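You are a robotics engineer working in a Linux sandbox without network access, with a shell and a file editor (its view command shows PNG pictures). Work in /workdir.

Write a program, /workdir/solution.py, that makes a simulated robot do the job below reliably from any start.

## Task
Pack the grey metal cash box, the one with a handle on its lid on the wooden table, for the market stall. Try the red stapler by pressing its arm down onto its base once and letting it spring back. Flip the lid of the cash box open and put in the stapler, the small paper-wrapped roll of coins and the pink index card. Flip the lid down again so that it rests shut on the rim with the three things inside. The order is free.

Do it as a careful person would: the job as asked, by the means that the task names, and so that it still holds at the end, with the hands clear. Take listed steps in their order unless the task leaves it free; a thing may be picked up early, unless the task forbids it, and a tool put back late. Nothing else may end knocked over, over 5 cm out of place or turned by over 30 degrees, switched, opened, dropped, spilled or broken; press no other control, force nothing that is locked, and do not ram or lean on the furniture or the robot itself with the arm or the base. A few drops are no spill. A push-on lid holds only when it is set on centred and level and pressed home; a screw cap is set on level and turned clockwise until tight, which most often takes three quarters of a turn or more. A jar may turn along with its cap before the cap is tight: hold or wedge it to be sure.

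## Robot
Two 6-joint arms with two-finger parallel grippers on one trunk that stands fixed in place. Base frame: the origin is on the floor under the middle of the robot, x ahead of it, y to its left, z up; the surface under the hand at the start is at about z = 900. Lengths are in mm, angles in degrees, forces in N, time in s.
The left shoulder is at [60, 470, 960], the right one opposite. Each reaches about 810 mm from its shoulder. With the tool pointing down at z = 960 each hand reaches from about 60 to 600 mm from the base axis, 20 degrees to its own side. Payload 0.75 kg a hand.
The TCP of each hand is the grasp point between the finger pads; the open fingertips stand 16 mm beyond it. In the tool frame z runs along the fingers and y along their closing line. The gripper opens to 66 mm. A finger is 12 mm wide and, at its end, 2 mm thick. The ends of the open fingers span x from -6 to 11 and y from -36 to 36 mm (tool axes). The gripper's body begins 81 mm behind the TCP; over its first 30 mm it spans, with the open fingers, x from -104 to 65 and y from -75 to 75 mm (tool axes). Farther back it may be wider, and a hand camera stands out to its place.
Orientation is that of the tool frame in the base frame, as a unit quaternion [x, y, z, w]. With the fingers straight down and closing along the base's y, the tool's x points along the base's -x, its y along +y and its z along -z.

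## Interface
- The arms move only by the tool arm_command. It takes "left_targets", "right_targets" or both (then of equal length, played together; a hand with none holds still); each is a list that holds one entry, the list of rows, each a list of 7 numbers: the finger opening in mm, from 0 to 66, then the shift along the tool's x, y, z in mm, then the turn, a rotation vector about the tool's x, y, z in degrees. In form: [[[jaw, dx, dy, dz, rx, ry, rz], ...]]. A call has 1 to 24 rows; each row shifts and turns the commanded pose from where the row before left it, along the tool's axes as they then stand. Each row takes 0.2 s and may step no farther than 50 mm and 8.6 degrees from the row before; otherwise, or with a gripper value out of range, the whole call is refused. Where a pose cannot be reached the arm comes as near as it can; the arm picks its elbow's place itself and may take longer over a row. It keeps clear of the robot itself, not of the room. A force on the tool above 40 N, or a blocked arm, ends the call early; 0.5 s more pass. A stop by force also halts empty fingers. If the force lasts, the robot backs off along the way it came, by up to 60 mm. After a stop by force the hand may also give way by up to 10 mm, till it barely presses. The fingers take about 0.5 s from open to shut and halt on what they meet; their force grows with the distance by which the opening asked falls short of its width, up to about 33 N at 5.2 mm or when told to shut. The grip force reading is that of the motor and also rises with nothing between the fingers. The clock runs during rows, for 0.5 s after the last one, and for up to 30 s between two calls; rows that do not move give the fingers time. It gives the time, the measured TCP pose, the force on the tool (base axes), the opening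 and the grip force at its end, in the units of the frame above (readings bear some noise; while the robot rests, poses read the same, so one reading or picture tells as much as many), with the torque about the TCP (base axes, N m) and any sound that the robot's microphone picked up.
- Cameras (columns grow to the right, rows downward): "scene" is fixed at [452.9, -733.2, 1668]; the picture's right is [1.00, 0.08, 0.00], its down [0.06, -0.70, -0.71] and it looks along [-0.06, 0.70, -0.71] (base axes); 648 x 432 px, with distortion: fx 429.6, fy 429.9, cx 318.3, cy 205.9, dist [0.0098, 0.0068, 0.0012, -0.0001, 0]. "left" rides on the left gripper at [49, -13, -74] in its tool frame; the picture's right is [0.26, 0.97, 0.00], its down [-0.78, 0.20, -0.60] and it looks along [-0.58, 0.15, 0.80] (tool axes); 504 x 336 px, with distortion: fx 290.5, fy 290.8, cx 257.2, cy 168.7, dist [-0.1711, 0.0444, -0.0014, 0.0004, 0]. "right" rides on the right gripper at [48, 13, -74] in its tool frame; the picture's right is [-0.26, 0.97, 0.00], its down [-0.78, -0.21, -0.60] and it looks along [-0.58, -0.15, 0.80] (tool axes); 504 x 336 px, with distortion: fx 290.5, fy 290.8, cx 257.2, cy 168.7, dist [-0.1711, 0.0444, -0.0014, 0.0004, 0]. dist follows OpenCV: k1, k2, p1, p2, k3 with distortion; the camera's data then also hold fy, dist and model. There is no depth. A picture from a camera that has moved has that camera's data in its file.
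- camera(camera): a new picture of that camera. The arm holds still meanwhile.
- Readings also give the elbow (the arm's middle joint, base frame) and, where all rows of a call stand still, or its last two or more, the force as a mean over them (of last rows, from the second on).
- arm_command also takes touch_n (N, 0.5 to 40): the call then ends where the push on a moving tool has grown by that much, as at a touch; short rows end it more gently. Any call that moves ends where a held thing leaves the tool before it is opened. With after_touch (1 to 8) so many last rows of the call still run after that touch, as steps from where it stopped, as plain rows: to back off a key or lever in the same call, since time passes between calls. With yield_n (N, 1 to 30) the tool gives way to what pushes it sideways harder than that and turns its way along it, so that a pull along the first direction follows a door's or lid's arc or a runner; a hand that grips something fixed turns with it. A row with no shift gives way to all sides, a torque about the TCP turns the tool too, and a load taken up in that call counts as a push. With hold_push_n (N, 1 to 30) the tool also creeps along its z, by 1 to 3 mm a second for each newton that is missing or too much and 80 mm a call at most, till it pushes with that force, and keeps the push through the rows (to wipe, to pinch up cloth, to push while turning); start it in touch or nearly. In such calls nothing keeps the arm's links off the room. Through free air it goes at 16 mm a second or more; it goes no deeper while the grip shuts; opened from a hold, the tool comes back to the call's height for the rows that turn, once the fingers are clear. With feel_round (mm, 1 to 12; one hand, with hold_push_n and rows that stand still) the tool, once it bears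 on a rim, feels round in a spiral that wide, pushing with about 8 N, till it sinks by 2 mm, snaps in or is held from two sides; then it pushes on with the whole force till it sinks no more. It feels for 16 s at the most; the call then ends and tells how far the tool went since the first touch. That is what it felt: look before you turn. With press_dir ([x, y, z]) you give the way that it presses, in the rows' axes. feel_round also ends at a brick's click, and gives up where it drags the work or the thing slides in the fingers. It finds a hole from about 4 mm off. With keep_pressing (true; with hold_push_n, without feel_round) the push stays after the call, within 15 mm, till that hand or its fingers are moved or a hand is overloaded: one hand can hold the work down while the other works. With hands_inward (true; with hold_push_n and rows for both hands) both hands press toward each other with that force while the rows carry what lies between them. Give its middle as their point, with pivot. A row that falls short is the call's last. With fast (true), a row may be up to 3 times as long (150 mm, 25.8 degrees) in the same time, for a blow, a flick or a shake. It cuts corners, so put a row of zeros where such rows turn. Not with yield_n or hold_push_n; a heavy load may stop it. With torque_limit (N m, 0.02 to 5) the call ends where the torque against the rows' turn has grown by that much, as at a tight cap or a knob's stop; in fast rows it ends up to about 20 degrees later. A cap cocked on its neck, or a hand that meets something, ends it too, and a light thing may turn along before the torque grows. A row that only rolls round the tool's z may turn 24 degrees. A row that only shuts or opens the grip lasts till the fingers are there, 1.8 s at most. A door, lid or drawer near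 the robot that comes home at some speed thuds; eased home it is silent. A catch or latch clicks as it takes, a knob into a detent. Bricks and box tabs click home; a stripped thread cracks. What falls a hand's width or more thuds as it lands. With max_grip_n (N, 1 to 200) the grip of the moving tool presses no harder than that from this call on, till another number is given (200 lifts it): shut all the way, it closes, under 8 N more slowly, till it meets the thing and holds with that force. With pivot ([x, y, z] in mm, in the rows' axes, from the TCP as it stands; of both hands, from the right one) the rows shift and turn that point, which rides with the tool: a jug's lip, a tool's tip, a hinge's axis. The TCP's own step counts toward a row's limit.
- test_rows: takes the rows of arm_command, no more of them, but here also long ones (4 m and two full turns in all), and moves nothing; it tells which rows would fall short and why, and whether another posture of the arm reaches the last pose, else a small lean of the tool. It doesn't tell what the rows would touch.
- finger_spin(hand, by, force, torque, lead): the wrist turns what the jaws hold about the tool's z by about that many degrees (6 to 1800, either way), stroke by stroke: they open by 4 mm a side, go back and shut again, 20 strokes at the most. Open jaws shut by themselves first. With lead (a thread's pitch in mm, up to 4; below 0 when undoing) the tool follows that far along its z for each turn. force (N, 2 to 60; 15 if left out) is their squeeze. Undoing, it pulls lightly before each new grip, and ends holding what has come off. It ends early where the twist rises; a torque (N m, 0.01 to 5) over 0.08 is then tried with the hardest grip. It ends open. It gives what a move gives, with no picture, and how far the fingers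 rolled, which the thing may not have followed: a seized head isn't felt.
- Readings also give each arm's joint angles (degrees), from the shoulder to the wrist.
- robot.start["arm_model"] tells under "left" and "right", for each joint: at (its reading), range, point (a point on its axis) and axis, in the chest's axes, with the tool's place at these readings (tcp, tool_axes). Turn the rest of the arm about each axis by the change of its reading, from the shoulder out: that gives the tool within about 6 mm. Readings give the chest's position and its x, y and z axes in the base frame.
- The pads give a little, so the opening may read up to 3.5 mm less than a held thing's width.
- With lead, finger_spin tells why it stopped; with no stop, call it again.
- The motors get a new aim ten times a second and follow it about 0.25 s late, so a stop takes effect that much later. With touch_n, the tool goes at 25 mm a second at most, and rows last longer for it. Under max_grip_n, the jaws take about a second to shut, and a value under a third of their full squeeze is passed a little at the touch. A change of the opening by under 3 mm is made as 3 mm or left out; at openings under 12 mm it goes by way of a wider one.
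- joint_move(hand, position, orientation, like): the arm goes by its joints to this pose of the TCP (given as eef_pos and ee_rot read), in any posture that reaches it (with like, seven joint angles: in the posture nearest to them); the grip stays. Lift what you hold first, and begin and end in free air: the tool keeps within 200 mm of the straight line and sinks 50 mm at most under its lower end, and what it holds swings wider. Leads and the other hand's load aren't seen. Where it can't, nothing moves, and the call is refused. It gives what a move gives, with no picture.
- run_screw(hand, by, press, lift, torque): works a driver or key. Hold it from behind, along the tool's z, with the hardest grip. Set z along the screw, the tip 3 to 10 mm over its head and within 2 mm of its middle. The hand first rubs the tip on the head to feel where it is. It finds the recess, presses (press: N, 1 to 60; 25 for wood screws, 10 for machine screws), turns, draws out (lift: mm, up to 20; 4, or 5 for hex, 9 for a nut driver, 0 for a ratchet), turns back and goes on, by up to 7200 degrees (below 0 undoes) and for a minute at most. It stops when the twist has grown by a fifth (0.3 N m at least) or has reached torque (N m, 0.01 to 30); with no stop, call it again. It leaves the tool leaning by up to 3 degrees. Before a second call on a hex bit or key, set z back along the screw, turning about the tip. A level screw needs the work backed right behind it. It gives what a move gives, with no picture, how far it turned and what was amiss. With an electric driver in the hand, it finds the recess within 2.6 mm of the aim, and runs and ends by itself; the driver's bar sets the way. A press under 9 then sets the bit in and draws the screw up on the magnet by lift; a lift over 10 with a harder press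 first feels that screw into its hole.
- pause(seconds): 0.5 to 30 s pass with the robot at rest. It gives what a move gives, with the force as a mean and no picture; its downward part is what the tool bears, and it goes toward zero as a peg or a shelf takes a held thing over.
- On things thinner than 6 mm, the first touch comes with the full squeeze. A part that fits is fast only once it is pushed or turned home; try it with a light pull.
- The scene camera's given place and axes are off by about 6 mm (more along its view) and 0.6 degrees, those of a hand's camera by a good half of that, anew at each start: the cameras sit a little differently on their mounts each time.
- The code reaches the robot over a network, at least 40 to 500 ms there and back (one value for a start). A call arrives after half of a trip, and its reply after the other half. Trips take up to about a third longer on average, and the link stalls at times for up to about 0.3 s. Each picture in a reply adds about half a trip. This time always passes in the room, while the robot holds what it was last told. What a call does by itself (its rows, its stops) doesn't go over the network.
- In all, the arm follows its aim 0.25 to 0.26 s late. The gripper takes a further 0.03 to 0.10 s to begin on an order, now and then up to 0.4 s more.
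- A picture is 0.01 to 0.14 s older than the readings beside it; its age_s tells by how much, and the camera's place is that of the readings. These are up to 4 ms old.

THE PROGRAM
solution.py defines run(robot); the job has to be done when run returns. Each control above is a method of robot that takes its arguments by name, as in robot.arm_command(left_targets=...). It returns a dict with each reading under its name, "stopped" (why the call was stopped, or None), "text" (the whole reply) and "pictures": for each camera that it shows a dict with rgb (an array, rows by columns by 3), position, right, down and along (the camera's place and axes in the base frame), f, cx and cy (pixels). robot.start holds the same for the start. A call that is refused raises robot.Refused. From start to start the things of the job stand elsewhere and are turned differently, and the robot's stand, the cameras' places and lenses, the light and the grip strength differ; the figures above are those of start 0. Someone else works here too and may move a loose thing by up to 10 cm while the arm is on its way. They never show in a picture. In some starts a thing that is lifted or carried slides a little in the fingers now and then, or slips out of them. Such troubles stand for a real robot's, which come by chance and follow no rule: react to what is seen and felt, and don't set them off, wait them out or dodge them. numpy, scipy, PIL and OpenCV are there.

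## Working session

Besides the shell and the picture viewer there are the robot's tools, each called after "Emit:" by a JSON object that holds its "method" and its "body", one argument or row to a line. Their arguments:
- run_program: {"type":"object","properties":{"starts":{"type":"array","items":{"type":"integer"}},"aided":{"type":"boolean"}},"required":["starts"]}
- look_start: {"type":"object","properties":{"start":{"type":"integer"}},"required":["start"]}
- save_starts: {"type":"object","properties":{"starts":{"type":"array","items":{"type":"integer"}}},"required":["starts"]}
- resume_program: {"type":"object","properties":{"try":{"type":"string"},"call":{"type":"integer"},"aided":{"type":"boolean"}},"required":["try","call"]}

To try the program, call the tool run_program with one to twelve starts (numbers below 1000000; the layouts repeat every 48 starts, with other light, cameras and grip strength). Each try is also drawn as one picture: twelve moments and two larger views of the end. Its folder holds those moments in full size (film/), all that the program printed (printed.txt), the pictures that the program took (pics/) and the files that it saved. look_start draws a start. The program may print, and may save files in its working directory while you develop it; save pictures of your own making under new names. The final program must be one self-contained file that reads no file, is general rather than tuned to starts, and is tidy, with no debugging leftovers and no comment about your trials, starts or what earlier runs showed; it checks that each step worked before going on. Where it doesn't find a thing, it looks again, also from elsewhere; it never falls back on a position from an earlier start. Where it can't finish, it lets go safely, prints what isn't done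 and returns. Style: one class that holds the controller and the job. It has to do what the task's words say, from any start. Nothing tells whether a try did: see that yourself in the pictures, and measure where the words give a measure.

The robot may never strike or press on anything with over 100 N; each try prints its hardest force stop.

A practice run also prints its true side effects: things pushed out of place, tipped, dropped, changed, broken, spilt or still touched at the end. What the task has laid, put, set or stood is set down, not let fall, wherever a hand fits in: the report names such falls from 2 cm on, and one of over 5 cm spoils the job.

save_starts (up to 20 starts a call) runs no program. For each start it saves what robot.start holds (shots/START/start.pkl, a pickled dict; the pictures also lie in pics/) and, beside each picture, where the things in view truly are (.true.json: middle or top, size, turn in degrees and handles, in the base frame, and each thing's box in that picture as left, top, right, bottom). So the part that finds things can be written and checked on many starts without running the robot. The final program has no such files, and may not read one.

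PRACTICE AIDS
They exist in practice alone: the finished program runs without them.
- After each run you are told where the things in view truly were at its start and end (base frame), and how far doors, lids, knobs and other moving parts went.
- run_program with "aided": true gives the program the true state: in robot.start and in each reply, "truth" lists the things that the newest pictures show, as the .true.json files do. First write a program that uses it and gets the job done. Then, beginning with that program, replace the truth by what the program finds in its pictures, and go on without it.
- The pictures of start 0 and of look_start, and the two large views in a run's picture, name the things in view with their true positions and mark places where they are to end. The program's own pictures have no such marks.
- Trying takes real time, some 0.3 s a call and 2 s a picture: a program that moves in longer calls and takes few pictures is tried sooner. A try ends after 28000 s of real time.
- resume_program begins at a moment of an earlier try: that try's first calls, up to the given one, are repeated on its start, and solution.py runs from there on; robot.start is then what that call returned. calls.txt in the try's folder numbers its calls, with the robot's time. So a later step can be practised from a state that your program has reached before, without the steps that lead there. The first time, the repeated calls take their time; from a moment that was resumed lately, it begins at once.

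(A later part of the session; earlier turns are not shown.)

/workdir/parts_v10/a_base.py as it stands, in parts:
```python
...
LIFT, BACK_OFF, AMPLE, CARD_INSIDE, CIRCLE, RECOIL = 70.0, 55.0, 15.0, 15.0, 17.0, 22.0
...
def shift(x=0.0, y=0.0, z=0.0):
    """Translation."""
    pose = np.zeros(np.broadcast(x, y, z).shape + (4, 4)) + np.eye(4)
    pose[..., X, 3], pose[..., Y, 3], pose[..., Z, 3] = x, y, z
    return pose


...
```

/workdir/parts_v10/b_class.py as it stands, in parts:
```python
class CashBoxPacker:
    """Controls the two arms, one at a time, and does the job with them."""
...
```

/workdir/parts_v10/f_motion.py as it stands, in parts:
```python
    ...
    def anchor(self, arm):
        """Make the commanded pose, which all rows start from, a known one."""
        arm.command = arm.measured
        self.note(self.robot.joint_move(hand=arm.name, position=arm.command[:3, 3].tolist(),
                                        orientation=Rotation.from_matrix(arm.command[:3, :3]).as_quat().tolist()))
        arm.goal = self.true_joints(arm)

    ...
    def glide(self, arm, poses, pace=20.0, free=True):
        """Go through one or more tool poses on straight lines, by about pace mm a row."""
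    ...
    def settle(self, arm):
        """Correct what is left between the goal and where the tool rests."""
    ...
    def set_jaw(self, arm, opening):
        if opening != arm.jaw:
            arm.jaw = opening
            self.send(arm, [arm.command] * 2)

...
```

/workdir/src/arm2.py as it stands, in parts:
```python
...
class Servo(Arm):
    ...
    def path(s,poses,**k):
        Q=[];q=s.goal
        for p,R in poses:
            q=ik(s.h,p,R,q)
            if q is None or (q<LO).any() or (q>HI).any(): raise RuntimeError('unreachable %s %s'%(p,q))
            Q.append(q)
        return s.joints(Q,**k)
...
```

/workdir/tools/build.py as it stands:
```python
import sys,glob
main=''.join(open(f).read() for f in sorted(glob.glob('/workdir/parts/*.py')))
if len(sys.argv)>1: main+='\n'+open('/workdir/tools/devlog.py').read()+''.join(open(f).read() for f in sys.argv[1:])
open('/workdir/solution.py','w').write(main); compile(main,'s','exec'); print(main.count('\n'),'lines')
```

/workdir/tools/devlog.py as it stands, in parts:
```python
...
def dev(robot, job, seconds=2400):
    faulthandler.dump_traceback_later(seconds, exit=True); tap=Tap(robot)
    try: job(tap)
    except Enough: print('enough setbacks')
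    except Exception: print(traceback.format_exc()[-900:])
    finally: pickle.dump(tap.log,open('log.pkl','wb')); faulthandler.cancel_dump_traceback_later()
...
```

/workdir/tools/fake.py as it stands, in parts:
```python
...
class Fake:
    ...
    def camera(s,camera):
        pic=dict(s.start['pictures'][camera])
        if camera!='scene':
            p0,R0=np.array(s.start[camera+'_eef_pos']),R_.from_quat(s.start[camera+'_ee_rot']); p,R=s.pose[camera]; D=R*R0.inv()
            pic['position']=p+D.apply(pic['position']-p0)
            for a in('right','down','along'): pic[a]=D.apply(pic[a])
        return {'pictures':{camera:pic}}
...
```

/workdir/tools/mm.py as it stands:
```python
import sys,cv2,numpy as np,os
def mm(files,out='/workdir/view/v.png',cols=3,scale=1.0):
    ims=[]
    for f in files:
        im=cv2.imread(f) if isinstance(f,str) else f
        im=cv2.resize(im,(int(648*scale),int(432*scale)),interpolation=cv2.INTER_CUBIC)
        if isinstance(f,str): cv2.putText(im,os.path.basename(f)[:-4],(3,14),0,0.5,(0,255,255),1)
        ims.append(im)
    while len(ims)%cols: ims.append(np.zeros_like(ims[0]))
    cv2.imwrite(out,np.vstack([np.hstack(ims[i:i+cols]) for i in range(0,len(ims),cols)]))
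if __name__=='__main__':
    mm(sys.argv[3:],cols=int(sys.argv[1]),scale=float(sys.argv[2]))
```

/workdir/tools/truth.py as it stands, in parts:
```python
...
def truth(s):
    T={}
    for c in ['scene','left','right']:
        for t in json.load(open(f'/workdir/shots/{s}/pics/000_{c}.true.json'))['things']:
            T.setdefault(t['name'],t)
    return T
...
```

View /workdir/view/v.png

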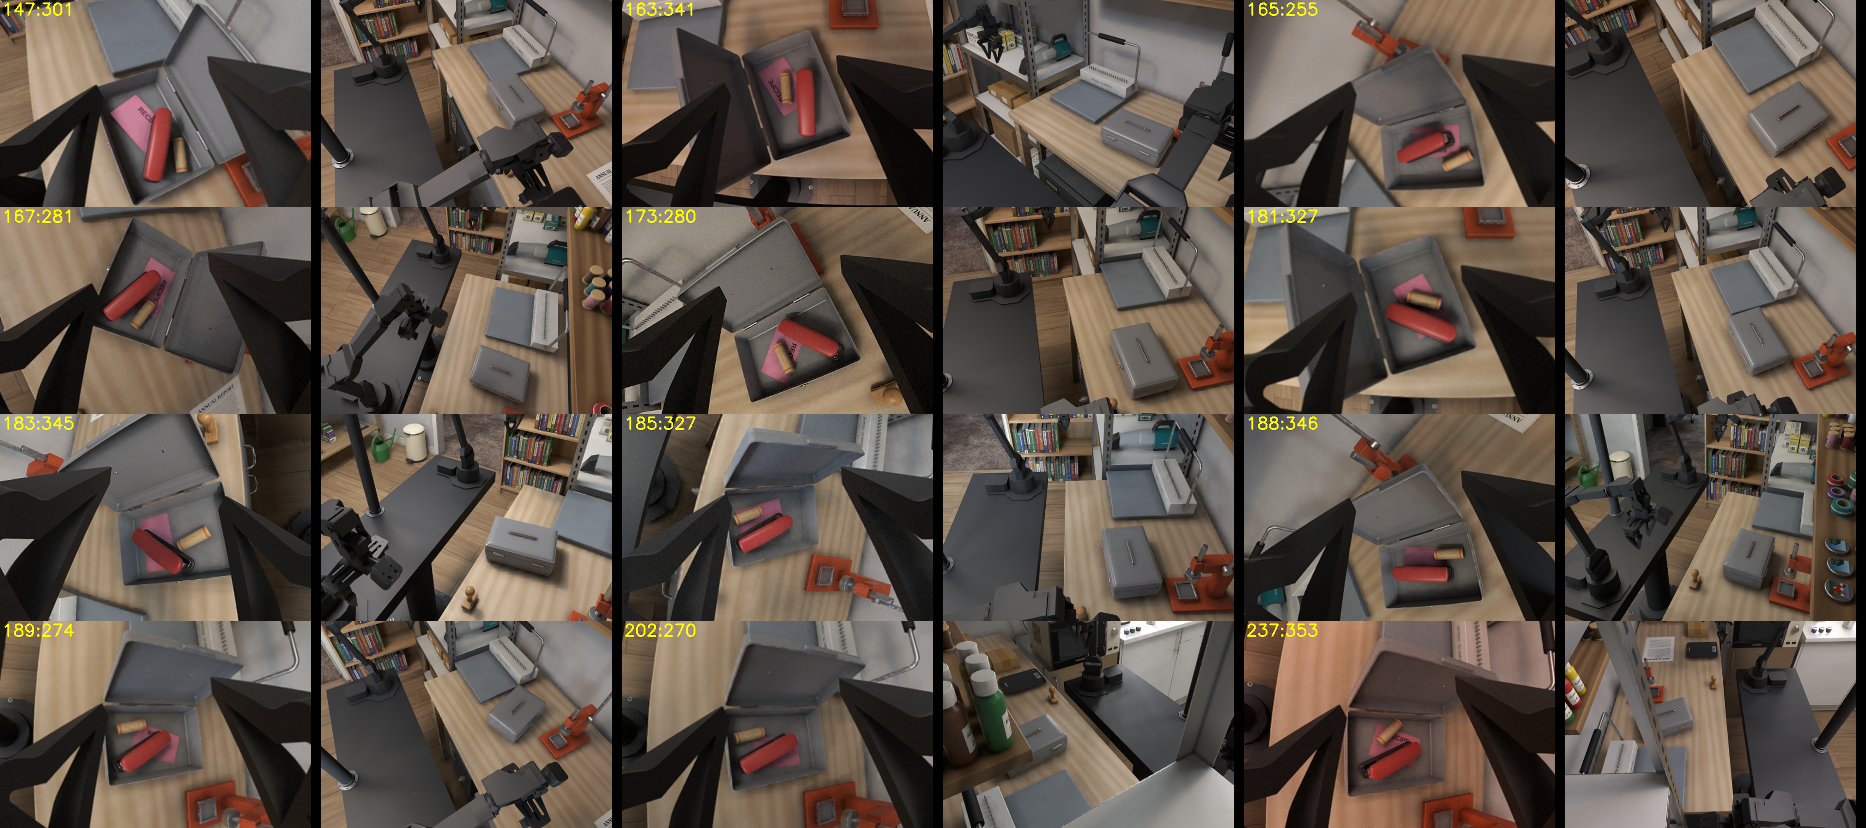

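View /workdir/view/moved.png

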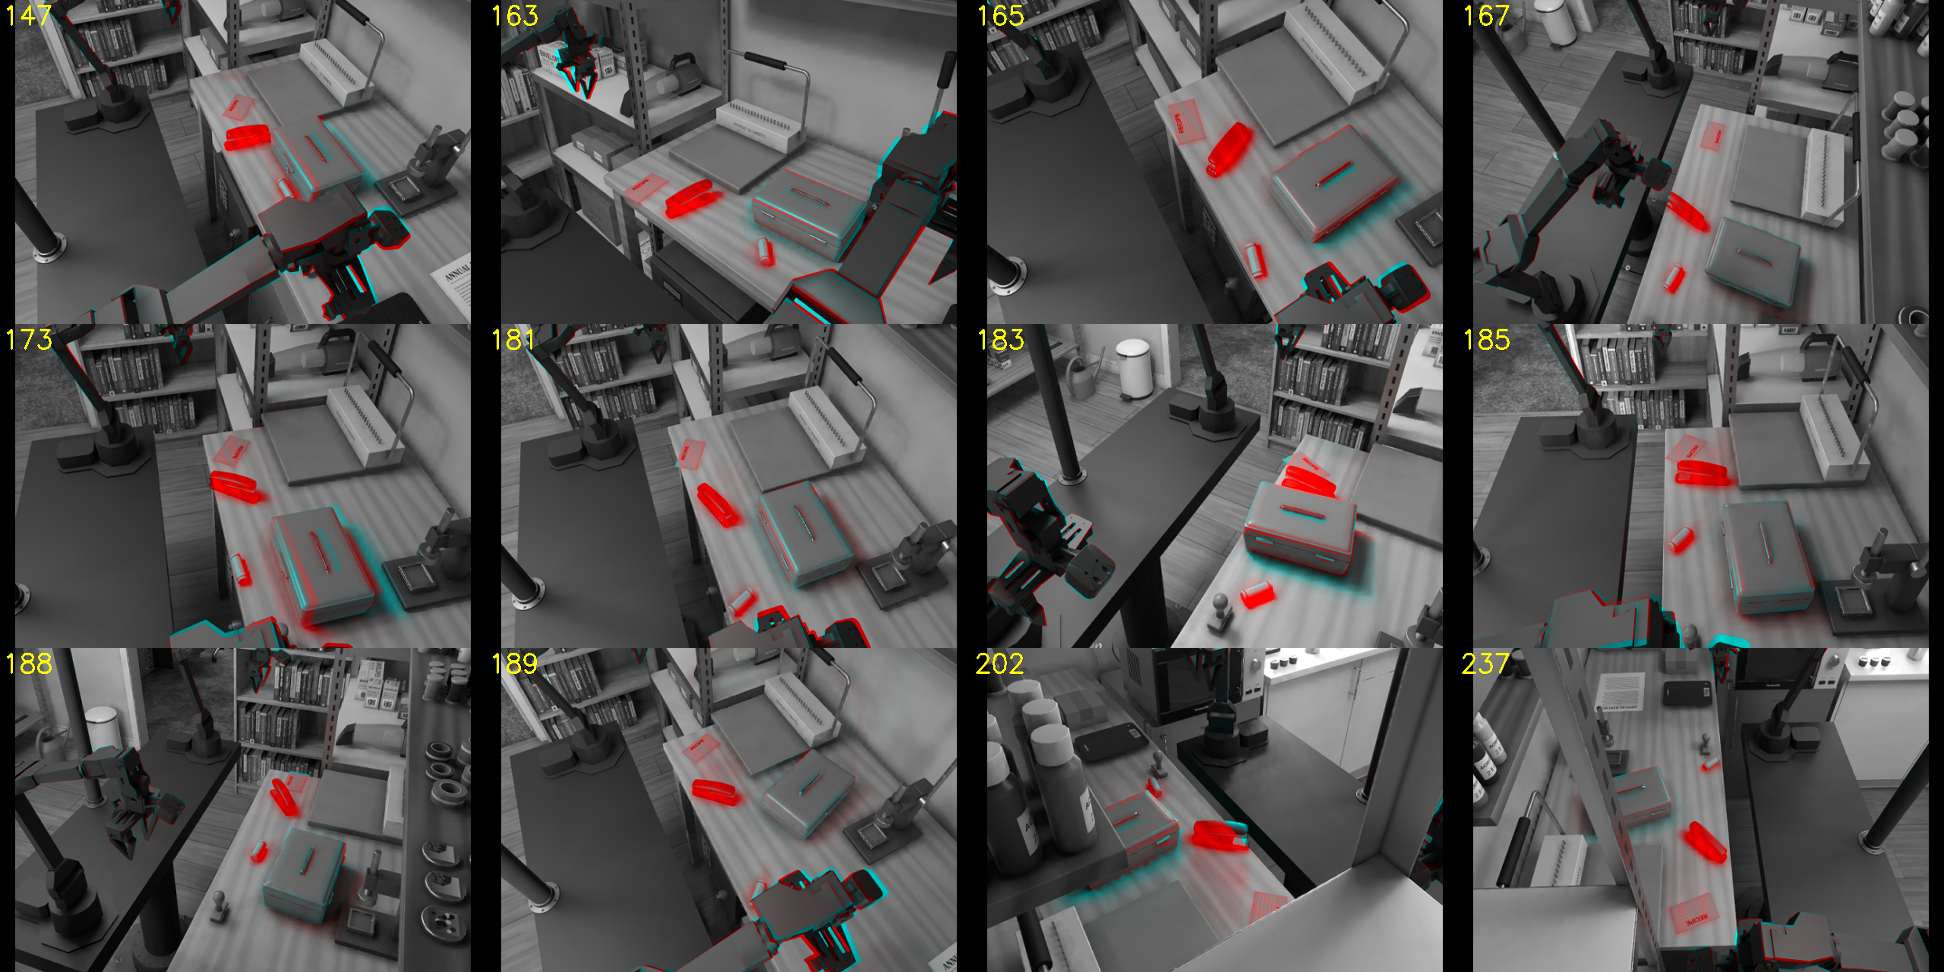

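```bash
cd /workdir/tools; cat ../exp/g4.py | head -70; grep -n "def grip" -A16 ../solution.py; awk 'NR>185 && NR<300 {printf "%s:%s:%s ", $1,$2,substr($4,1,1)}' ../runs/055_start237/calls.txt; echo; python3 - <<'E'
import glob,os,cv2,json
from mm import mm
calls=[int(l.split()[0]) for l in open('/workdir/runs/055_start237/calls.txt') if l.split()[3]=='camera']
fs=sorted(glob.glob('/workdir/runs/055_start237/pics/*.png'))[3:]
print(len(calls),len(fs))
ims=[]
for c,f in zip(calls,fs):
    if 190<c<290 and 'left' not in f:
        im=cv2.imread(f); im=cv2.resize(im,(504,336)); cv2.putText(im,'c%d p%s'%(c,os.path.basename(f)[:3]),(3,40),0,1.4,(0,255,255),3); ims.append(im)
mm(ims,cols=8,scale=0.36)
E
```

```text
import glob
def job(robot):
    p=restore(robot,glob.glob('/workdir/runs/027_start%d/state_*.pkl'%S)[0]); p.tray_side=0; trace(p,robot); q=p.q; arm=q.arm; J=66.0
    def poses(marks,along,az,dip,flip):
        y,z=np.transpose(marks); along,az,dip,flip=columns(along,az,dip,flip)
        return p.pose_of(BOX)@shift(along,y,z)@sidelong(az-90,dip,flip)@tips(0,(2*np.round(flip)-1)*J/2)
    lid=lambda: robot.truth['cash box lid']['now']
    def sync(): p.state[p.slots[BOX]]=true_place(robot,BOX)+p.off
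    def trial(z,y,dip,steps,pic):
        sync(); B=p.pose_of(BOX)[:3,:3]; v=(q.values[0],dip,q.values[2])
        P=poses([(100,z),(92,z),(y,z)],18,*v)
        p.glide(arm,P[0]); p.glide(arm,P[1],5); b0=true_place(robot,BOX); p.glide(arm,P[2],3,False); t0=(inverse(p.pose_of(BOX))@p.tool(arm)@inverse(tips(0,(2*np.round(v[2])-1)*J/2)))[1:3,3]; p.heard=''
        rows=[]; C=arm.command
        for s in steps:
            s=list(s)+[0,J][len(s)-2:]; w=np.r_[C[:3,:3].T@B@[0,*s[:2]],C[:3,:3].T@B@[s[2],0,0]]; rows.append([float(s[3])]+w.tolist()); C=C@motion(w)
        r=robot.arm_command(**{arm.name+'_targets':[rows]},fast=True); p.note(r)
        arm.command=C; arm.goal=p.true_joints(arm)
        if r['stopped']: print(r['stopped'][:60]); p.anchor(arm)
        T=robot.truth; popped=lid()>2; tilt=T['cash box']['tilt']
        out='%s(%.0f,%.0f|%.0f)'%('POP' if popped else 'lost' if 'click' in p.heard else 'tip' if tilt else 'no',*t0,(B.T[:2,:2]@(true_place(robot,BOX)-b0)[:2])[1])
        if popped and pic[0]: robot.camera(camera=arm.name); pic[0]-=1
        sync()
        if popped or tilt>0: p.glide(arm,poses([(80,56)],18,*v),8,False)
        p.glide(arm,p.tool(arm)@shift(z=-42),8,free=False)
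        return out+('!' if lid()>0.05 else '')
    pic=[1]
    for label,z,y,dip,steps in TRIALS: print(label,*[trial(z,y,dip,steps,pic) for _ in range(N)])
def run(robot): dev(robot,job,1500)
S=504; N=2
TRIALS=[('plain',22,83,19,[(-2,149),(-14,-76),(0,0)]),
 ('pre15',22,83,19,[(0,15),(-2,149),(-16,-91),(0,0)]),
 ('pre15 in8',22,83,19,[(0,15),(-8,149),(-10,-91),(0,0)]),
 ('pre15 y79',22,79,19,[(0,15),(-2,149),(-12,-91),(0,0)]),
 ('pre15 a125',22,81,19,[(0,15),(-4,125),(-12,-67),(0,0)]),
 ('pre28 a125',22,81,19,[(0,28),(-4,125),(-12,-80),(0,0)]),
 ('jaw a125',22,81,19,[(0,15),(-4,125,0,20),(-12,-67),(0,0)]),
 ('z18 a125',17,81,17,[(0,15),(-4,125),(-12,-62),(0,0)]),
]
827:    def grip(self, arm, name, widths):
828-        self.set_jaw(arm, 0)
829-        if not widths[0] <= arm.width <= widths[1]:
830-            raise Setback(f"the fingers missed the {name}")
831-
832-    def back_off(self, arm):
833-        """Draw the tool back along its fingers, or straight up where the arm cannot do that."""
834-        tool = self.tool(arm)
835-        if self.attempt(partial(self.glide, arm, tool @ shift(z=-40), free=False)):
836-            self.glide(arm, shift(z=40) @ tool, free=False)
837-
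838-    def travel(self, arm, target):
839-        """Go to joint angles through free air, by a detour where the straight way is not clear."""
840-        start = self.true_joints(arm)
841-        jaw = max(arm.jaw, arm.width)
842-        shares = np.linspace(0, 1, 27)[:, None]
843-
186:403.0:a 187:404.3:a 188:404.9:c 189:406.9:a 190:412.9:a 191:413.3:c 192:414.6:c 193:422.8:a 194:423.2:c 195:425.5:a 196:431.7:a 197:432.2:c 198:433.4:c 199:441.1:a 200:441.6:c 201:443.6:a 202:444.9:a 203:446.3:a 204:446.8:c 205:448.6:a 206:450.4:a 207:451.7:a 208:452.2:c 209:454.6:a 210:456.2:a 211:458.7:a 212:460.2:a 213:461.8:a 214:463.8:a 215:465.6:a 216:467.1:a 217:467.6:c 218:473.9:a 219:474.4:c 220:475.7:c 221:483.5:a 222:483.9:c 223:486.1:a 224:487.4:a 225:488.8:a 226:489.3:c 227:491.1:a 228:492.9:a 229:494.2:a 230:494.6:c 231:497.1:a 232:498.7:a 233:501.3:a 234:502.9:a 235:504.5:a 236:506.4:a 237:508.1:a 238:510.0:a 239:510.4:c 240:516.1:a 241:516.6:c 242:517.7:c 243:525.2:a 244:525.6:c 245:527.7:a 246:529.1:a 247:529.5:c 248:531.4:a 249:533.2:a 250:534.6:a 251:536.0:a 252:536.4:c 253:538.8:a 254:540.4:a 255:543.0:a 256:549.9:a 257:551.6:a 258:553.1:a 259:555.0:a 260:556.8:a 261:558.8:a 262:559.2:c 263:562.2:a 264:562.7:c 265:568.5:a 266:572.7:a 267:573.1:c 268:578.6:a 269:579.0:c 270:586.7:a 271:588.0:a 272:591.8:a 273:592.3:c 274:595.3:a 275:595.8:c 276:601.1:a 277:601.5:c 278:602.5:c 279:606.7:a 280:607.2:c 281:608.3:c 282:612.0:a 283:612.4:c 284:613.8:c 285:621.5:a 286:623.0:a 287:623.5:c 288:625.8:a 289:627.1:a 290:628.5:a 291:629.9:a 292:630.3:c 293:632.1:a 294:633.9:a 295:635.2:a 296:636.6:a 297:637.9:a 298:638.4:c 299:640.9:a 
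99 99
```

View /workdir/view/v.png

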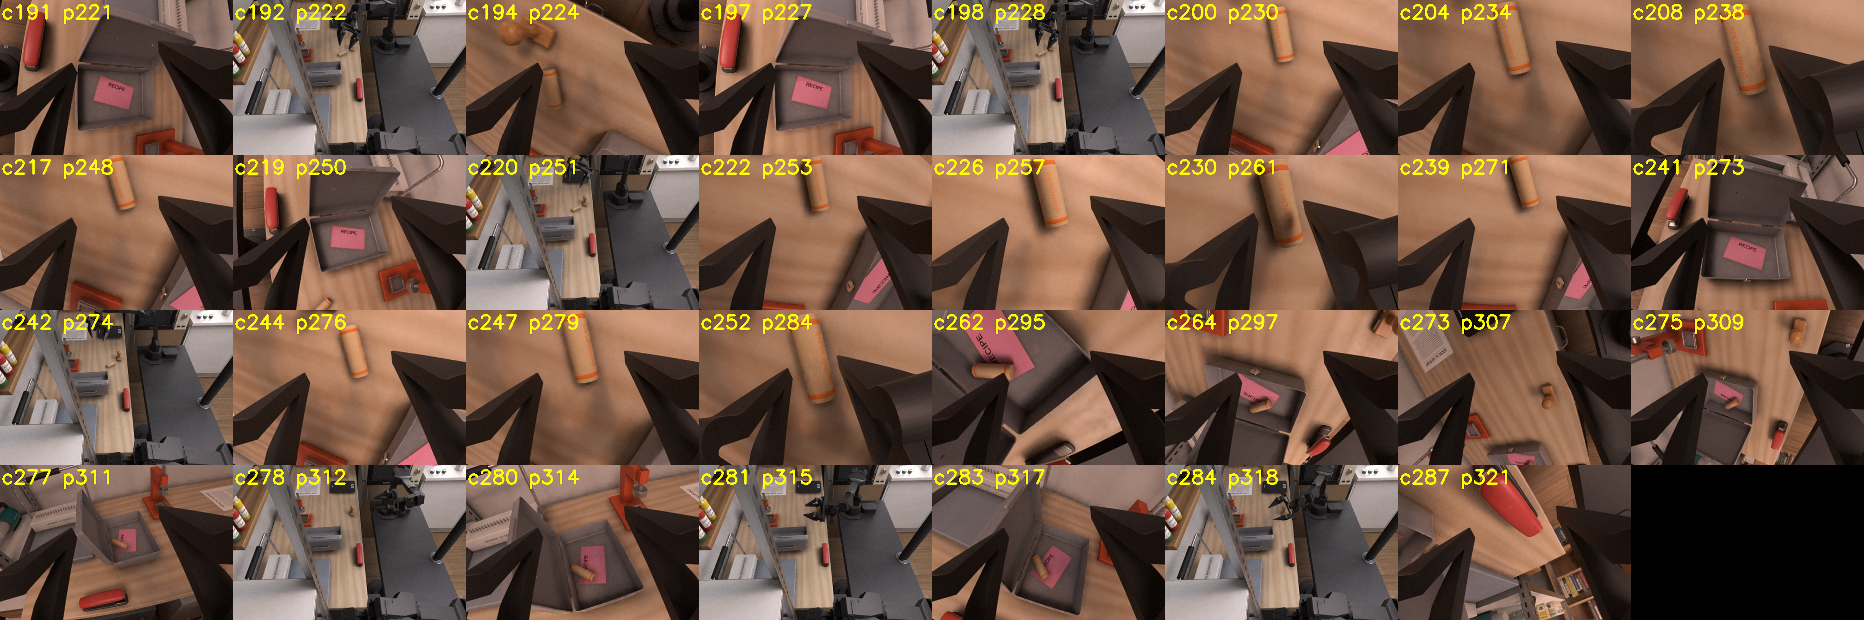

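```bash
cd /workdir; cat > solution.py <<'E'
def run(robot):
    r = robot.start
    print({k: r[k] for k in r if k.startswith("right_") and "elbow" not in k})
    r = robot.camera(camera="right")
    print([t for t in r.get("truth", []) if "coin" in t["name"]])
E
cat tools/t_grip.py | head -40; cat exp/r119.py; cat exp/drop.py | head -50
```

```text
"""per take: where the fingertips are in the thing's frame, tilt after the lift and before the release"""
from vis import *
import os,re
rows={n:[] for n in PACKED}; empty=[]
for run in sorted(r for r in os.listdir('/workdir/runs') if r[:3] in sys.argv[1].split(',')):
    log=pickle.load(open(f'/workdir/runs/{run}/log.pkl','rb')); L=open(f'/workdir/runs/{run}/trace.txt').read().split('\n')
    TT=[]; T={}
    for n,k,r in log: T={**T,**{t['name']:t for t in r.get('truth',[])}}; TT.append(T)
    name=None; err_=np.zeros(3); step=''
    for j,l in enumerate(L):
        if '>>' in l: step=l.split()[2]; name=next((n for n in PACKED if n in l),None) if step=='take' else None
        m=re.search(r'cash\[([^]]*)\]',l) if ' see ' in l else None
        if m: err_=np.array(m.group(1).split(),float)*[1,1,0]
        if ' set_jaw ' not in l: continue
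        c=int(l.split()[0]); hand={'l':'left','r':'right'}[l.split()[2]]
        if log[c][1].get(hand+'_targets',[[[9]]])[0][0][0]!=0: continue
        w=log[c][2][hand+'_grip_width']
        if step=='drag_card': empty.append(w)
        if not name or not GRIPS[name].widths[0]<=w<=GRIPS[name].widths[1]: continue
        t=TT[c][NAMES[name]]; pos=np.array(re.search(r'\[([^]]*)\]',l).group(1).split(),float)-err_; R=Rotation.from_quat(log[c][2][hand+'_ee_rot']).as_matrix()
        P=lying(*tp(TT[c],name)); q=apply(inverse(P),(pos+16*R[:,2]+2.8*R[:,0])[None])[0]; d=P[:3,:3].T@R[:,2]
        ws=[]; tl=[]; k=c+1
        while k<len(log) and (log[k][0]!='arm_command' or log[k][1].get(hand+'_targets',[[[0]]])[0][0][0]==0):
            if log[k][0]=='arm_command': ws.append(log[k][2][hand+'_grip_width']); tl.append(TT[k][NAMES[name]].get('tilt',0))
            k+=1
        h=43 if name==STAPLER else 12
        rows[name].append((run[:3]+'_'+run[9:],c,q[0]+(h-q[2])*d[0]/d[2] if name!=CARD else min(63.5-abs(q[0]),38-abs(q[1])),q[2],bearing(d[0],-d[2]),w,min(ws),tl[0],max(tl),log[c][2][hand+'_grasp_force']))
print('empty',np.percentile(empty,[0,50,90,100]))
for n in PACKED:
    print(n,len(rows[n]),'x z pitch w minw tilt0 maxtilt force'); A=np.array([r[2:] for r in rows[n]]); print(np.percentile(A,[0,10,50,90,100],axis=0))
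    for r in sorted(rows[n],key=lambda r:r[2]):
        if n==STAPLER and len(sys.argv)>2 or n!=CARD and r[8]>9 or n==CARD and r[6]<1: print(r[0],r[1],np.array(r[2:]).round(1 if n==CARD else 0))
def run(robot):
    def job(robot):
        p=restore(robot,'/workdir/runs/050_start119/state_179.pkl'); p.tries=Counter(); trace(p,robot)
        print(robot.start.get('stopped'),p.arms['right'].width)
        for arm in p.arms.values(): p.anchor(arm)
        arm=p.arms['right']; arm.load=COINS; arm.grip=inverse(p.grasp(COINS,0,-9,-3,0)); arm.taken=p.pose_of(COINS)@inverse(arm.grip); p.things[COINS].found=False
        p.recover(); go_on(p)
    dev(robot,job,3000)
def run(robot):
    def job(robot):
        t=time.process_time(); p=CashBoxPacker(robot); trace(p,robot)
        rng=np.random.default_rng(int(robot.start['pictures']['scene']['rgb'].sum()))
        due=set(DROPS); drive=p.drive
        def dropping(arm,path,free=True):
            if arm.load in due and len(path)>4 and sys._getframe(1).f_code.co_name=='travel':
                due.remove(arm.load); k=max(1,int(rng.uniform(0,0.85)*len(path)))
                drive(arm,path[:k],False); arm.jaw=arm.width+10; p.send(arm,[arm.command]*3); arm.jaw=0; p.send(arm,[arm.command]*2)
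                T={t['name']:t for t in robot.camera(camera='scene')['truth']}.get(arm.load)
                print('DROP',arm.load,'call',len(robot.log),'width',arm.width,T and (np.round(T['centre']),T.get('tilt')))
                raise Setback('injected')
            drive(arm,path,free)
        sv=p.survey
        def survey():
            sv(); d=p.place_of(STAPLER)-p.place_of(BOX)
            if abs(d[0])<80 and d[1]<200:
                due.clear(); print('CROWD'); p.slide_box(p.place_of(BOX)+[0,d[1]-128,0],p.plan_slide(p.place_of(BOX)+[0,d[1]-128,0],(STAPLER,)))
        p.survey=survey
        p.drive=dropping; p.work()
        print('calls',len(robot.log),'t',int(robot.last['time']),'cpu',int(time.process_time()-t))
    dev(robot,job,3000)
import sys
DROPS=[STAPLER,CARD,COINS]
```

Emit:
{"method": "resume_program", "body": {
  "try": "055_start237",
  "call": 210,
  "aided": true
}}

```text
start 237: the program ran to its end; ended at 457 s after 1 calls; force stops 0; side effects: cash box was pushed out of place; coin roll is still touched; picture: runs/056_start237/film.png
truly, at the start (base frame, mm): stapler arm middle [362.0, 40.0, 941.0], turned to -0.0 degrees (shut 0.0, open 9.0); cash box lid middle [616.0, -113.0, 976.0], turned to -0.0 degrees (shut 0.0, open 105.0); stapler middle [363.0, 39.0, 916.0], turned 135.0 degrees; cash box middle [615.0, -111.0, 926.0], turned 18.0 degrees; coin roll middle [332.0, -297.0, 912.0], turned -140.0 degrees; index card middle [407.0, 243.0, 901.0], turned 20.0 degrees; rubber stamp middle [350.0, -377.0, 939.0], turned 90.0 degrees; postal scale middle [420.0, -710.0, 909.0], turned -90.0 degrees; postal scale tare button middle [334.0, -765.0, 919.0], slid to -0.0 (shut 0.0, open 2.0); badge press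 ram middle [705.0, -307.0, 1046.0], slid to -0.0 (shut 0.0, open 75.0)
truly, at the end (base frame, mm): stapler arm middle [321.0, 18.0, 941.0], turned to -0.0 degrees (shut 0.0, open 9.0); cash box lid middle [549.0, 20.0, 1034.0], turned to 105.0 degrees (shut 0.0, open 105.0); stapler middle [321.0, 16.0, 916.0], turned 90.0 degrees; cash box middle [556.0, -110.0, 927.0], turned 3.0 degrees; coin roll middle [424.0, -315.0, 913.0], turned -148.0 degrees; index card middle [561.0, -104.0, 905.0], turned -14.0 degrees; rubber stamp middle [350.0, -377.0, 939.0], turned 90.0 degrees; badge press ram middle [705.0, -307.0, 1046.0], slid to -0.0 (shut 0.0, open 75.0); badge press middle [750.0, -307.0, 995.0], turned -90.0 degrees; postal scale middle [420.0, -710.0, 909.0], turned -90.0 degrees
truly, parts that move: stapler arm turns from 0 (shut) to 9 (open) degrees: -0 at the start, -0 to 9 on the way, -0 at the end; cash box lid turns from 0 (shut) to 105 (open) degrees: -0 at the start, -0 to 105 on the way, 105 at the end; postal scale tare button slides from 0 (shut) to 2 (open) mm: -0 at the start, -0 to -0 on the way, -0 at the end; badge press ram slides from 0 (shut) to 75 (open) mm: -0 at the start, -0 to -0 on the way, -0 at the end; binding punch punch lever turns from 0 (shut) to 70 (open) degrees: -0 at the start, -0 to -0 on the way, -0 at the end
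{'right_eef_pos': [429.4, -307.7, 919.6], 'right_ee_rot': [-0.26, 0.942, -0.169, -0.129], 'right_ft_force': [11.8, 8.6, 0.5], 'right_mean force': [13.0, 9.0, 0.59], 'right_torque': [-0.02, -0.04, 0.03], 'right_grip_width': 25.7, 'right_grasp_force': 24.7, 'right_joint angles': [30.9, 25.9, 0.0, 84.1, -14.6, 90.1, 2.5]}
[{'name': 'coin roll', 'centre': [424.0, -315.0, 913.0], 'size': [70.0, 27.0, 25.0], 'yaw': -148.0, 'tilt': 0, 'foot_top_z': [900.0, 925.0]}]
```

Emit:
{"method": "resume_program", "body": {
  "try": "055_start237",
  "call": 255,
  "aided": true
}}

```text
start 237: the program ran to its end; ended at 544 s after 1 calls; force stops 0; side effects: cash box was pushed out of place; coin roll was let fall 4 cm into its place; picture: runs/057_start237/film.png
truly, at the start (base frame, mm): stapler arm middle [362.0, 40.0, 941.0], turned to -0.0 degrees (shut 0.0, open 9.0); cash box lid middle [616.0, -113.0, 976.0], turned to -0.0 degrees (shut 0.0, open 105.0); stapler middle [363.0, 39.0, 916.0], turned 135.0 degrees; cash box middle [615.0, -111.0, 926.0], turned 18.0 degrees; coin roll middle [332.0, -297.0, 912.0], turned -140.0 degrees; index card middle [407.0, 243.0, 901.0], turned 20.0 degrees; rubber stamp middle [350.0, -377.0, 939.0], turned 90.0 degrees; postal scale middle [420.0, -710.0, 909.0], turned -90.0 degrees; postal scale tare button middle [334.0, -765.0, 919.0], slid to -0.0 (shut 0.0, open 2.0); badge press ram middle [705.0, -307.0, 1046.0], slid to -0.0 (shut 0.0, open 75.0)
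truly, at the end (base frame, mm): stapler arm middle [321.0, 18.0, 941.0], turned to -0.0 degrees (shut 0.0, open 9.0); cash box lid middle [549.0, 20.0, 1034.0], turned to 105.0 degrees (shut 0.0, open 105.0); stapler middle [321.0, 16.0, 916.0], turned 90.0 degrees; cash box middle [556.0, -110.0, 927.0], turned 3.0 degrees; coin roll middle [425.0, -316.0, 912.0], turned -148.0 degrees; index card middle [561.0, -104.0, 905.0], turned -14.0 degrees; rubber stamp middle [350.0, -377.0, 939.0], turned 90.0 degrees; badge press ram middle [705.0, -307.0, 1046.0], slid to -0.0 (shut 0.0, open 75.0); badge press middle [750.0, -307.0, 995.0], turned -90.0 degrees; postal scale middle [420.0, -710.0, 909.0], turned -90.0 degrees
truly, parts that move: stapler arm turns from 0 (shut) to 9 (open) degrees: -0 at the start, -0 to -0 on the way, -0 at the end; cash box lid turns from 0 (shut) to 105 (open) degrees: -0 at the start, -0 to 105 on the way, 105 at the end; postal scale tare button slides from 0 (shut) to 2 (open) mm: -0 at the start, -0 to -0 on the way, -0 at the end; badge press ram slides from 0 (shut) to 75 (open) mm: -0 at the start, -0 to -0 on the way, -0 at the end
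{'right_eef_pos': [419.2, -295.1, 1030.4], 'right_ee_rot': [-0.263, 0.947, -0.159, -0.095], 'right_ft_force': [-0.7, -1.9, -9.3], 'right_torque': [0.3, -0.26, 0.07], 'right_grip_width': 0.0, 'right_grasp_force': 19.8, 'right_joint angles': [32.9, 18.4, 0.0, 73.4, -14.5, 104.0, 0.3]}
[{'name': 'coin roll', 'centre': [425.0, -316.0, 912.0], 'size': [70.0, 27.0, 25.0], 'yaw': -148.0, 'tilt': 0, 'foot_top_z': [900.0, 925.0]}]
```

```bash
cd /workdir; cp solution_055.py solution.py; cd tools; python3 - <<'E'
import glob,cv2
from mm import mm
fs=sorted(glob.glob('/workdir/runs/05[67]_start237/pics/*right.png')); print(fs[-4:],len(fs))
ims=[cv2.imread(sorted(glob.glob(f'/workdir/runs/05{i}_start237/pics/*right.png'))[-1]) for i in (6,7)]
mm(ims,cols=2,scale=1.3)
E
```

```text
['/workdir/runs/056_start237/pics/248_right.png', '/workdir/runs/057_start237/pics/298_right.png'] 2
```

View /workdir/view/v.png

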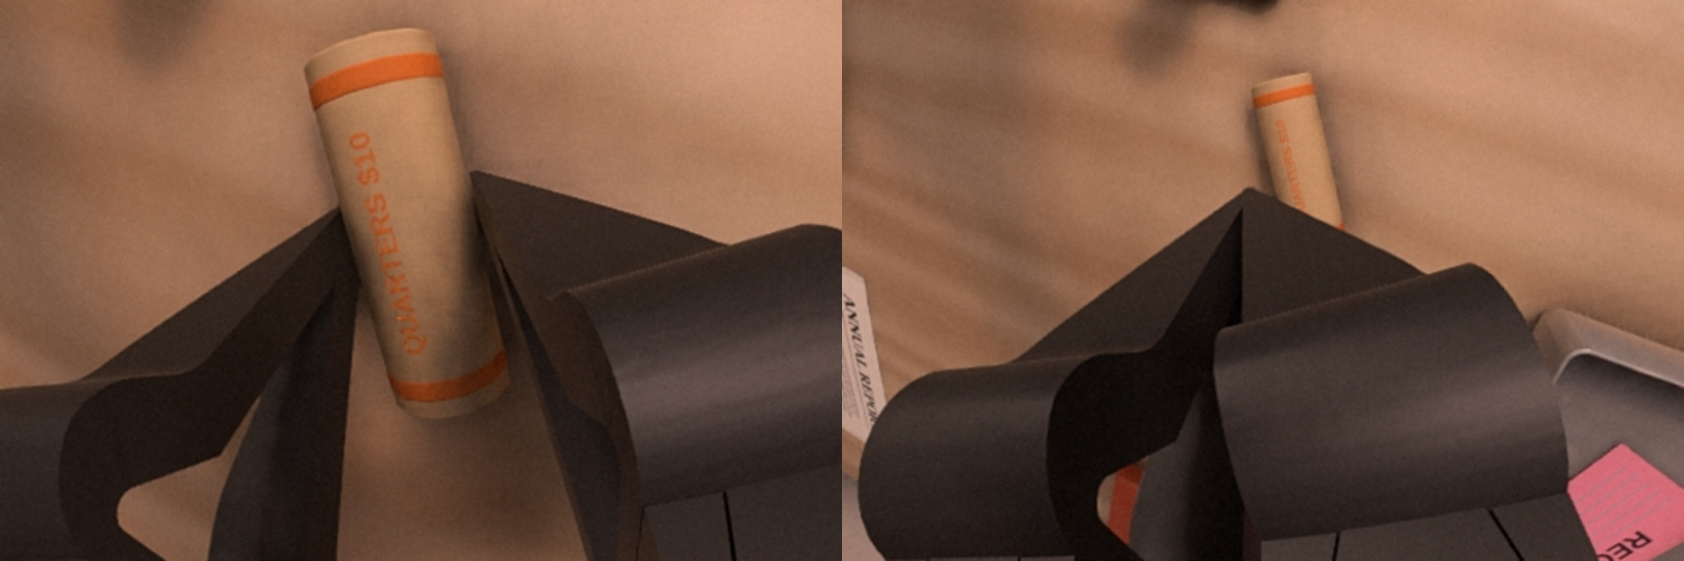

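```bash
cd /workdir; cat exp/c1.py; for r in runs/049_*; do echo $r; cut -c1-330 $r/printed.txt | head -6; done | head -70; sed -n 716,826p solution.py
```

```text
def run(robot):
    def job(robot):
        p=CashBoxPacker(robot)
        for arm in p.arms.values(): p.anchor(arm)
        p.survey()
        rng=np.random.default_rng(int(abs(robot.start['right_eef_pos'][0]*1000+robot.start['pictures']['scene']['position'][0]*100)))
        plan=p.best(p.plan_taking(COINS)); arm=plan.arm
        grasp=p.grasp(COINS,*plan.values)
        p.prepare(arm,COINS,lambda:[p.pose_of(COINS)@grasp@shift(z=-BACK_OFF)])
        home=p.place_of(COINS); off=home-true_place(robot,COINS); off[2]=wrapped(off[2],180)
        home[0]=max(home[0],p.edge+70)
        blocks=p.blocks(0,[COINS]); out=open('cycles.txt','w'); n=0; lostn=0
        def state():
            t=robot.truth['coin roll']; tool=p.tool(arm); low=apply(tool,np.array([(-2.2,0,16),(7.8,0,16)]))[:,2].min()
            return '%.1f/%.1f/%d'%(arm.width,t['centre'][2]-low,t.get('tilt',0))
        while n<42 and time.time()-T0<2300:
            t=robot.truth['coin roll']
            if t['centre'][2]<905: print('fell off'); break
            pl=true_place(robot,COINS)+off; pl[2]=home[2]+wrapped(pl[2]-home[2],180); p.state[p.slots[COINS]]=pl
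            for _ in range(300):
                v=np.array([rng.uniform(-4,4),rng.uniform(-36,36),rng.uniform(-29,29),rng.uniform(0,1)])
                g=p.grasp(COINS,*v[:,None])
                s=p.handling_slacks(arm,COINS,p.pose_of(COINS),g,blocks,True)+p.handling_slacks(arm,COINS,lying(*home),g,blocks,True)
                if min(np.min(x) for x in s)>0.1 and abs(p.joints_for(arm,p.pose_of(COINS)@g[0])-arm.read)[5]<130: break
            else: print('no grasp'); break
            deep=rng.choice([0,5]); force=rng.choice([200,14]); tool=p.pose_of(COINS)@g[0]; S=[]; face=t.get('tilt',0); n+=1
            try:
                p.travel(arm,p.joints_for(arm,tool@shift(z=-BACK_OFF)))
                arm.jaw=37
                p.glide(arm,tool@shift(z=-25)); p.settle(arm); p.glide(arm,tool,8,False)
                if deep: p.glide(arm,shift(z=-deep)@tool,free=False)
                arm.jaw=0
                p.note(robot.arm_command(**{arm.name+'_targets':[[[0.]*7]*2]},max_grip_n=float(force))); S.append(state())
                p.glide(arm,shift(z=LIFT)@tool,12); S.append(state())
                if arm.width<15: raise Setback('gone')
                back=lying(*home)@g[0]
                p.glide(arm,[shift(z=130)@tool,shift(z=LIFT)@tool@turn(Z,12),shift(z=130)@back@turn(Z,-12),shift(z=LIFT)@back],30); S.append(state())
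                p.glide(arm,shift(z=30)@back,12)
                p.note(robot.pause(seconds=4)); S.append(state())
                if arm.width<15: raise Setback('gone')
                p.glide(arm,shift(z=1)@back,6,False); res='ok'
            except Setback as e: res='LOST' if arm.width<15 else 'other:'+str(e)[:60].replace(' ','_'); lostn+=1
            print('%.0f %.0f %d %d %d %s'%(v[2],v[1],deep,force,face,res),*S,file=out,flush=True)
            p.set_jaw(arm,37); p.attempt(partial(p.glide,arm,p.tool(arm)@shift(z=-BACK_OFF),free=False))
            del robot.log[1:]
        print(n,'cycles',lostn,'lost')
    dev(robot,job,4200)
runs/049_start118
Traceback (most recent call last):
  File "solution.py", line 2051, in dev
    try: job(tap)
         ~~~^^^^^
  File "solution.py", line 2136, in job
    p.prepare(arm,COINS,lambda:[p.pose_of(COINS)@grasp@shift(z=-BACK_OFF)])
runs/049_start119
42 cycles 9 lost
runs/049_start16
42 cycles 8 lost
runs/049_start21
42 cycles 0 lost
runs/049_start32
42 cycles 1 lost
runs/049_start34
42 cycles 5 lost
runs/049_start37
42 cycles 4 lost
runs/049_start38
42 cycles 5 lost
runs/049_start46
Traceback (most recent call last):
  File "solution.py", line 2051, in dev
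    try: job(tap)
         ~~~^^^^^
  File "solution.py", line 2136, in job
    p.prepare(arm,COINS,lambda:[p.pose_of(COINS)@grasp@shift(z=-BACK_OFF)])
runs/049_start47
42 cycles 0 lost
runs/049_start7
39 cycles 1 lost
runs/049_start9
42 cycles 12 lost
    # Goals are true joint angles. The commands add the joints' estimated errors, their
    # friction and sag, and a bias that is learned from where the arm comes to rest.

    def note(self, reply):
        self.heard += str(reply.get("heard", ""))
        for arm in self.arms.values():
            arm.measured = shift(*reply[arm.name + "_eef_pos"])
            arm.measured[:3, :3] = Rotation.from_quat(reply[arm.name + "_ee_rot"]).as_matrix()
            arm.read = self.joints_for(arm, arm.measured)
            arm.width = reply[arm.name + "_grip_width"]
            arm.force = np.linalg.norm(reply[arm.name + "_ft_force"])

    def true_joints(self, arm):
        return arm.read + self.joint_errors(arm, self.weight_torques(arm, arm.read), self.state)

    def tool(self, arm):
        return self.tool_at(arm, self.true_joints(arm))

    def anchor(self, arm):
        """Make the commanded pose, which all rows start from, a known one."""
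        arm.command = arm.measured
        self.note(self.robot.joint_move(hand=arm.name, position=arm.command[:3, 3].tolist(),
                                        orientation=Rotation.from_matrix(arm.command[:3, :3]).as_quat().tolist()))
        arm.goal = self.true_joints(arm)

    def send(self, arm, poses, fast=False):
        """Command tool poses, in rows of an allowed length."""
        rows = []
        for pose in poses:
            step = step_between(arm.command, pose)
            length = max(np.linalg.norm(step[:3]) / 49.9, np.linalg.norm(step[3:]) / 8.3) / (3 if fast else 1)
            for left in range(int(length) + 1, 0, -1):
                step = step_between(arm.command, pose) / left
                rows.append([float(arm.jaw)] + step.tolist())
                arm.command = arm.command @ motion(step)
        for first in range(0, len(rows), 24):
            reply = self.robot.arm_command(**{arm.name + "_targets": [rows[first:first + 24]]}, fast=fast)
            self.note(reply)
            if reply["stopped"]:
                arm.command, arm.goal = arm.measured, self.true_joints(arm)
                if "measured" not in reply["stopped"]:
                    self.anchor(arm)
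                raise Setback(reply["stopped"])
            if "out of reach" in reply["text"]:
                self.anchor(arm)
                raise Setback("the arm fell short")

    def drive(self, arm, path, free=True):
        """Go through joint positions. In touch with something (not free), the misses teach nothing."""
        reference = self.true_joints(arm) if free else arm.goal
        commands = []
        for joints in path:
            moving = abs(joints - reference) > DEAD_BAND
            arm.heading = np.where(moving, np.sign(joints - reference), arm.heading)
            reference = np.where(moving | ((joints - reference) * arm.heading > 0), joints, reference)
            torques = self.weight_torques(arm, joints)
            lag = (SAG * torques - (FRICTION + LOAD_FRICTION * abs(torques)) * arm.heading
                   + np.where(arm.heading > 0, *arm.bias))
            commands.append(joints - self.joint_errors(arm, torques, self.state) - lag)
        self.send(arm, self.tool_at(arm, np.clip(commands, *JOINT_ENDS)))
        arm.goal = path[-1]
        if free:
            miss = np.clip(self.true_joints(arm) - arm.goal, -0.9, 0.9)
            arm.bias += np.where(miss * arm.heading < 0, 0.8, 0.4) * miss * [arm.heading > 0, arm.heading < 0]

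    @staticmethod
    def eased(count):
        """Shares of a move's way, with short last steps."""
        return np.r_[np.arange(1, count), count - 0.5, count - 0.2, count] / count

    def glide(self, arm, poses, pace=20.0, free=True):
        """Go through one or more tool poses on straight lines, by about pace mm a row."""
        poses, last, way = np.reshape(poses, (-1, 4, 4)), self.tool_at(arm, arm.goal), []
        for number, pose in enumerate(poses, 1):
            step = step_between(last, pose)
            count = int(max(np.linalg.norm(step[:3]) / pace, np.linalg.norm(step[3:]) / 5)) + 1
            shares = self.eased(count) if number == len(poses) else np.arange(1, count + 1) / count
            way.extend(last @ motion(shares[:, None] * step))
            last = pose
        path = self.joints_for(arm, np.array(way))
        if ((path < JOINT_LOW - JOINT_RESERVE) | (path > JOINT_HIGH + JOINT_RESERVE)).any():
            raise Setback("the way is out of reach")
        self.drive(arm, path, free)

    def settle(self, arm):
        """Correct what is left between the goal and where the tool rests."""
        for most in (20, 12, 12):
            miss = np.linalg.norm((self.tool(arm) - self.tool_at(arm, arm.goal))[:3, 3])
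            if miss > most:
                raise Setback("the hand has met something")
            if miss > 1.5:
                self.drive(arm, [arm.goal] * 2)

    def sink(self, arm, pose, most, lag=3.5):
        """Lower the tool to a pose and on, in short steps, till something holds it up by a lag. Tells if so."""
        self.glide(arm, shift(z=14) @ pose, 12)
        self.settle(arm)
        self.glide(arm, shift(z=1) @ pose, 4, False)
        for depth in range(2, most + 1, 3):
            before = (self.tool(arm) - pose)[Z, 3]
            self.glide(arm, shift(z=-depth) @ pose, free=False)
            height = (self.tool(arm) - pose)[Z, 3]
            if height + depth > lag and before - height < 1.5:
                return True
        return False

    def set_jaw(self, arm, opening):
        if opening != arm.jaw:
            arm.jaw = opening
            self.send(arm, [arm.command] * 2)
```

```bash
cd /workdir; python3 - <<'E'
import glob,numpy as np
R=[]
for f in sorted(glob.glob('runs/049_*/cycles.txt')):
    L=[l.split() for l in open(f)]
    print(f[14:-11].ljust(4),''.join({'ok':'.','LOST':'X'}.get(l[5],'?') for l in L))
    if sum(l[5]=='LOST' for l in L)>2: R+=L
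for l in R:
    if l[5]=='LOST': print(' '.join(l))
lost=np.array([l[5]=='LOST' for l in R])
for name,v,edges in (('roll',[abs(float(l[0])) for l in R],[0,7,14,21,30]),('pitch',[abs(float(l[1])) for l in R],[0,9,18,27,37]),('w',[float(l[6].split('/')[0]) for l in R],[0,23.3,24,25,30]),('depth',[float(l[6].split('/')[1]) for l in R],[-9,6,8,10,12,30])):
    v=np.array(v); print(name,[(a,int(lost[(v>=a)&(v<b)].sum()),int(((v>=a)&(v<b)).sum())) for a,b in zip(edges,edges[1:])])
E
```

```text
119  ..............X.X.XX.XXXX...X.............
16   ...X......X.X.XX........X.............XX..
21   ..........................................
32   .....................?....................
34   ......X............?....?.X......X........
37   ..............X.X.................X.....X.
38   ....................X.X.X.X...X...........
47   ..........................................
7    ....................?..................
9    ....X.....X?........X.X..X.?...X??X......X
23 1 5 14 0 LOST 24.2/8.0/1 24.0/7.5/1 24.0/8.0/1
-12 16 0 14 0 LOST 25.9/11.1/1 25.9/10.9/1
-8 32 5 14 118 LOST 27.8/10.6/118 27.8/10.8/118
17 -0 0 200 62 LOST 24.0/9.4/52 24.0/9.1/52
-2 0 0 200 62 LOST 26.4/11.5/57 26.4/12.2/56
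23 14 0 200 56 LOST 0.0/2.9/180 0.0/-64.6/180
5 2 0 14 180 LOST 25.7/11.6/180
-11 26 0 14 118 LOST 27.6/9.6/118 27.6/10.0/118
-3 -6 0 14 118 LOST 27.8/11.6/118
-27 31 0 200 0 LOST 23.4/3.7/3 23.4/3.4/2
11 -13 5 200 0 LOST 23.9/11.4/9
19 5 5 14 0 LOST 31.2/5.7/0
-13 -33 5 14 62 LOST 27.6/8.7/61 27.6/8.7/63
9 -9 0 14 62 LOST 27.6/9.9/62
-28 23 0 14 118 LOST 24.7/4.8/118
21 -6 5 200 118 LOST 23.4/7.8/131
18 13 0 14 131 LOST 10.4/-10.4/180 0.0/-65.6/180
19 24 5 14 0 LOST 23.7/3.9/8
-14 -9 5 14 62 LOST 27.3/6.1/62 27.1/5.8/62 27.1/5.4/62
-0 -15 5 14 62 LOST 27.9/10.1/62
-1 5 0 200 0 LOST 24.6/13.0/0
-1 -32 5 200 0 LOST 26.3/12.2/0
2 -12 0 14 0 LOST 26.3/11.9/1 26.3/12.2/1
14 3 5 14 62 LOST 26.6/8.2/63
-25 0 0 200 0 LOST 23.2/4.2/2
24 3 5 200 62 LOST 23.2/5.8/52 23.2/5.8/52
14 -10 0 14 62 LOST 26.0/9.1/57
27 -13 0 200 0 LOST 23.2/3.8/0 23.2/3.4/1
16 -25 5 14 62 LOST 26.8/7.1/61
-2 8 0 200 0 LOST 24.8/8.1/1
28 -33 5 200 62 LOST 27.1/-2.7/62
23 -11 0 200 0 LOST 23.4/1.3/2 23.4/1.3/3
7 -27 5 14 0 LOST 26.4/5.0/0 26.4/4.5/1 26.4/3.9/1
25 -23 5 14 62 LOST 34.0/-1.9/62 0.0/-84.1/62
9 -2 0 14 62 LOST 27.1/5.5/61 26.7/6.2/62
22 24 5 200 118 LOST 23.4/3.6/128
11 -35 0 200 118 LOST 26.1/2.4/124 26.1/2.1/125Traceback (most recent call last):
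  File "<stdin>", line 10, in <module>
IndexError: list index out of range
```

```bash
cd /workdir; cat > exp/c2.py <<'E'
def run(robot):
    def job(robot):
        st=dict(robot.start); st['pictures']={h:robot.camera(camera=h)['pictures'][h] for h in ('left','right','scene')}; robot.start=st
        p=CashBoxPacker(robot); arm=p.arms['right']; arm.jaw=0; p.anchor(arm)
        tool=p.tool(arm); c0=np.array(robot.truth['coin roll']['centre'])
        def state():
            t=robot.truth['coin roll']; return '%.1f/%.0f/%d'%(arm.width,t['centre'][2]-p.tool(arm)[2,3],t.get('tilt',0))
        for n in range(16):
            S=[state()]
            try:
                p.glide(arm,shift(z=LIFT)@tool,12); S.append(state())
                p.glide(arm,[shift(0,20,120)@tool,shift(z=LIFT)@tool],20); S.append(state())
                p.glide(arm,shift(z=2)@tool,8,False); res='ok'
            except Setback as e: res='LOST'
            print(res,*S)
            p.set_jaw(arm,37); p.glide(arm,tool@shift(z=-30)); robot.camera(camera='right')
            c=np.array(robot.truth['coin roll']['centre']); tool=shift(*(c-c0)[:2])@tool; c0=c
            p.glide(arm,tool@shift(z=-25)); p.settle(arm); p.glide(arm,tool,8,False); p.set_jaw(arm,0)
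    dev(robot,job,1500)
E
python3 tools/build.py exp/c2.py
```

```text
2159 lines
```

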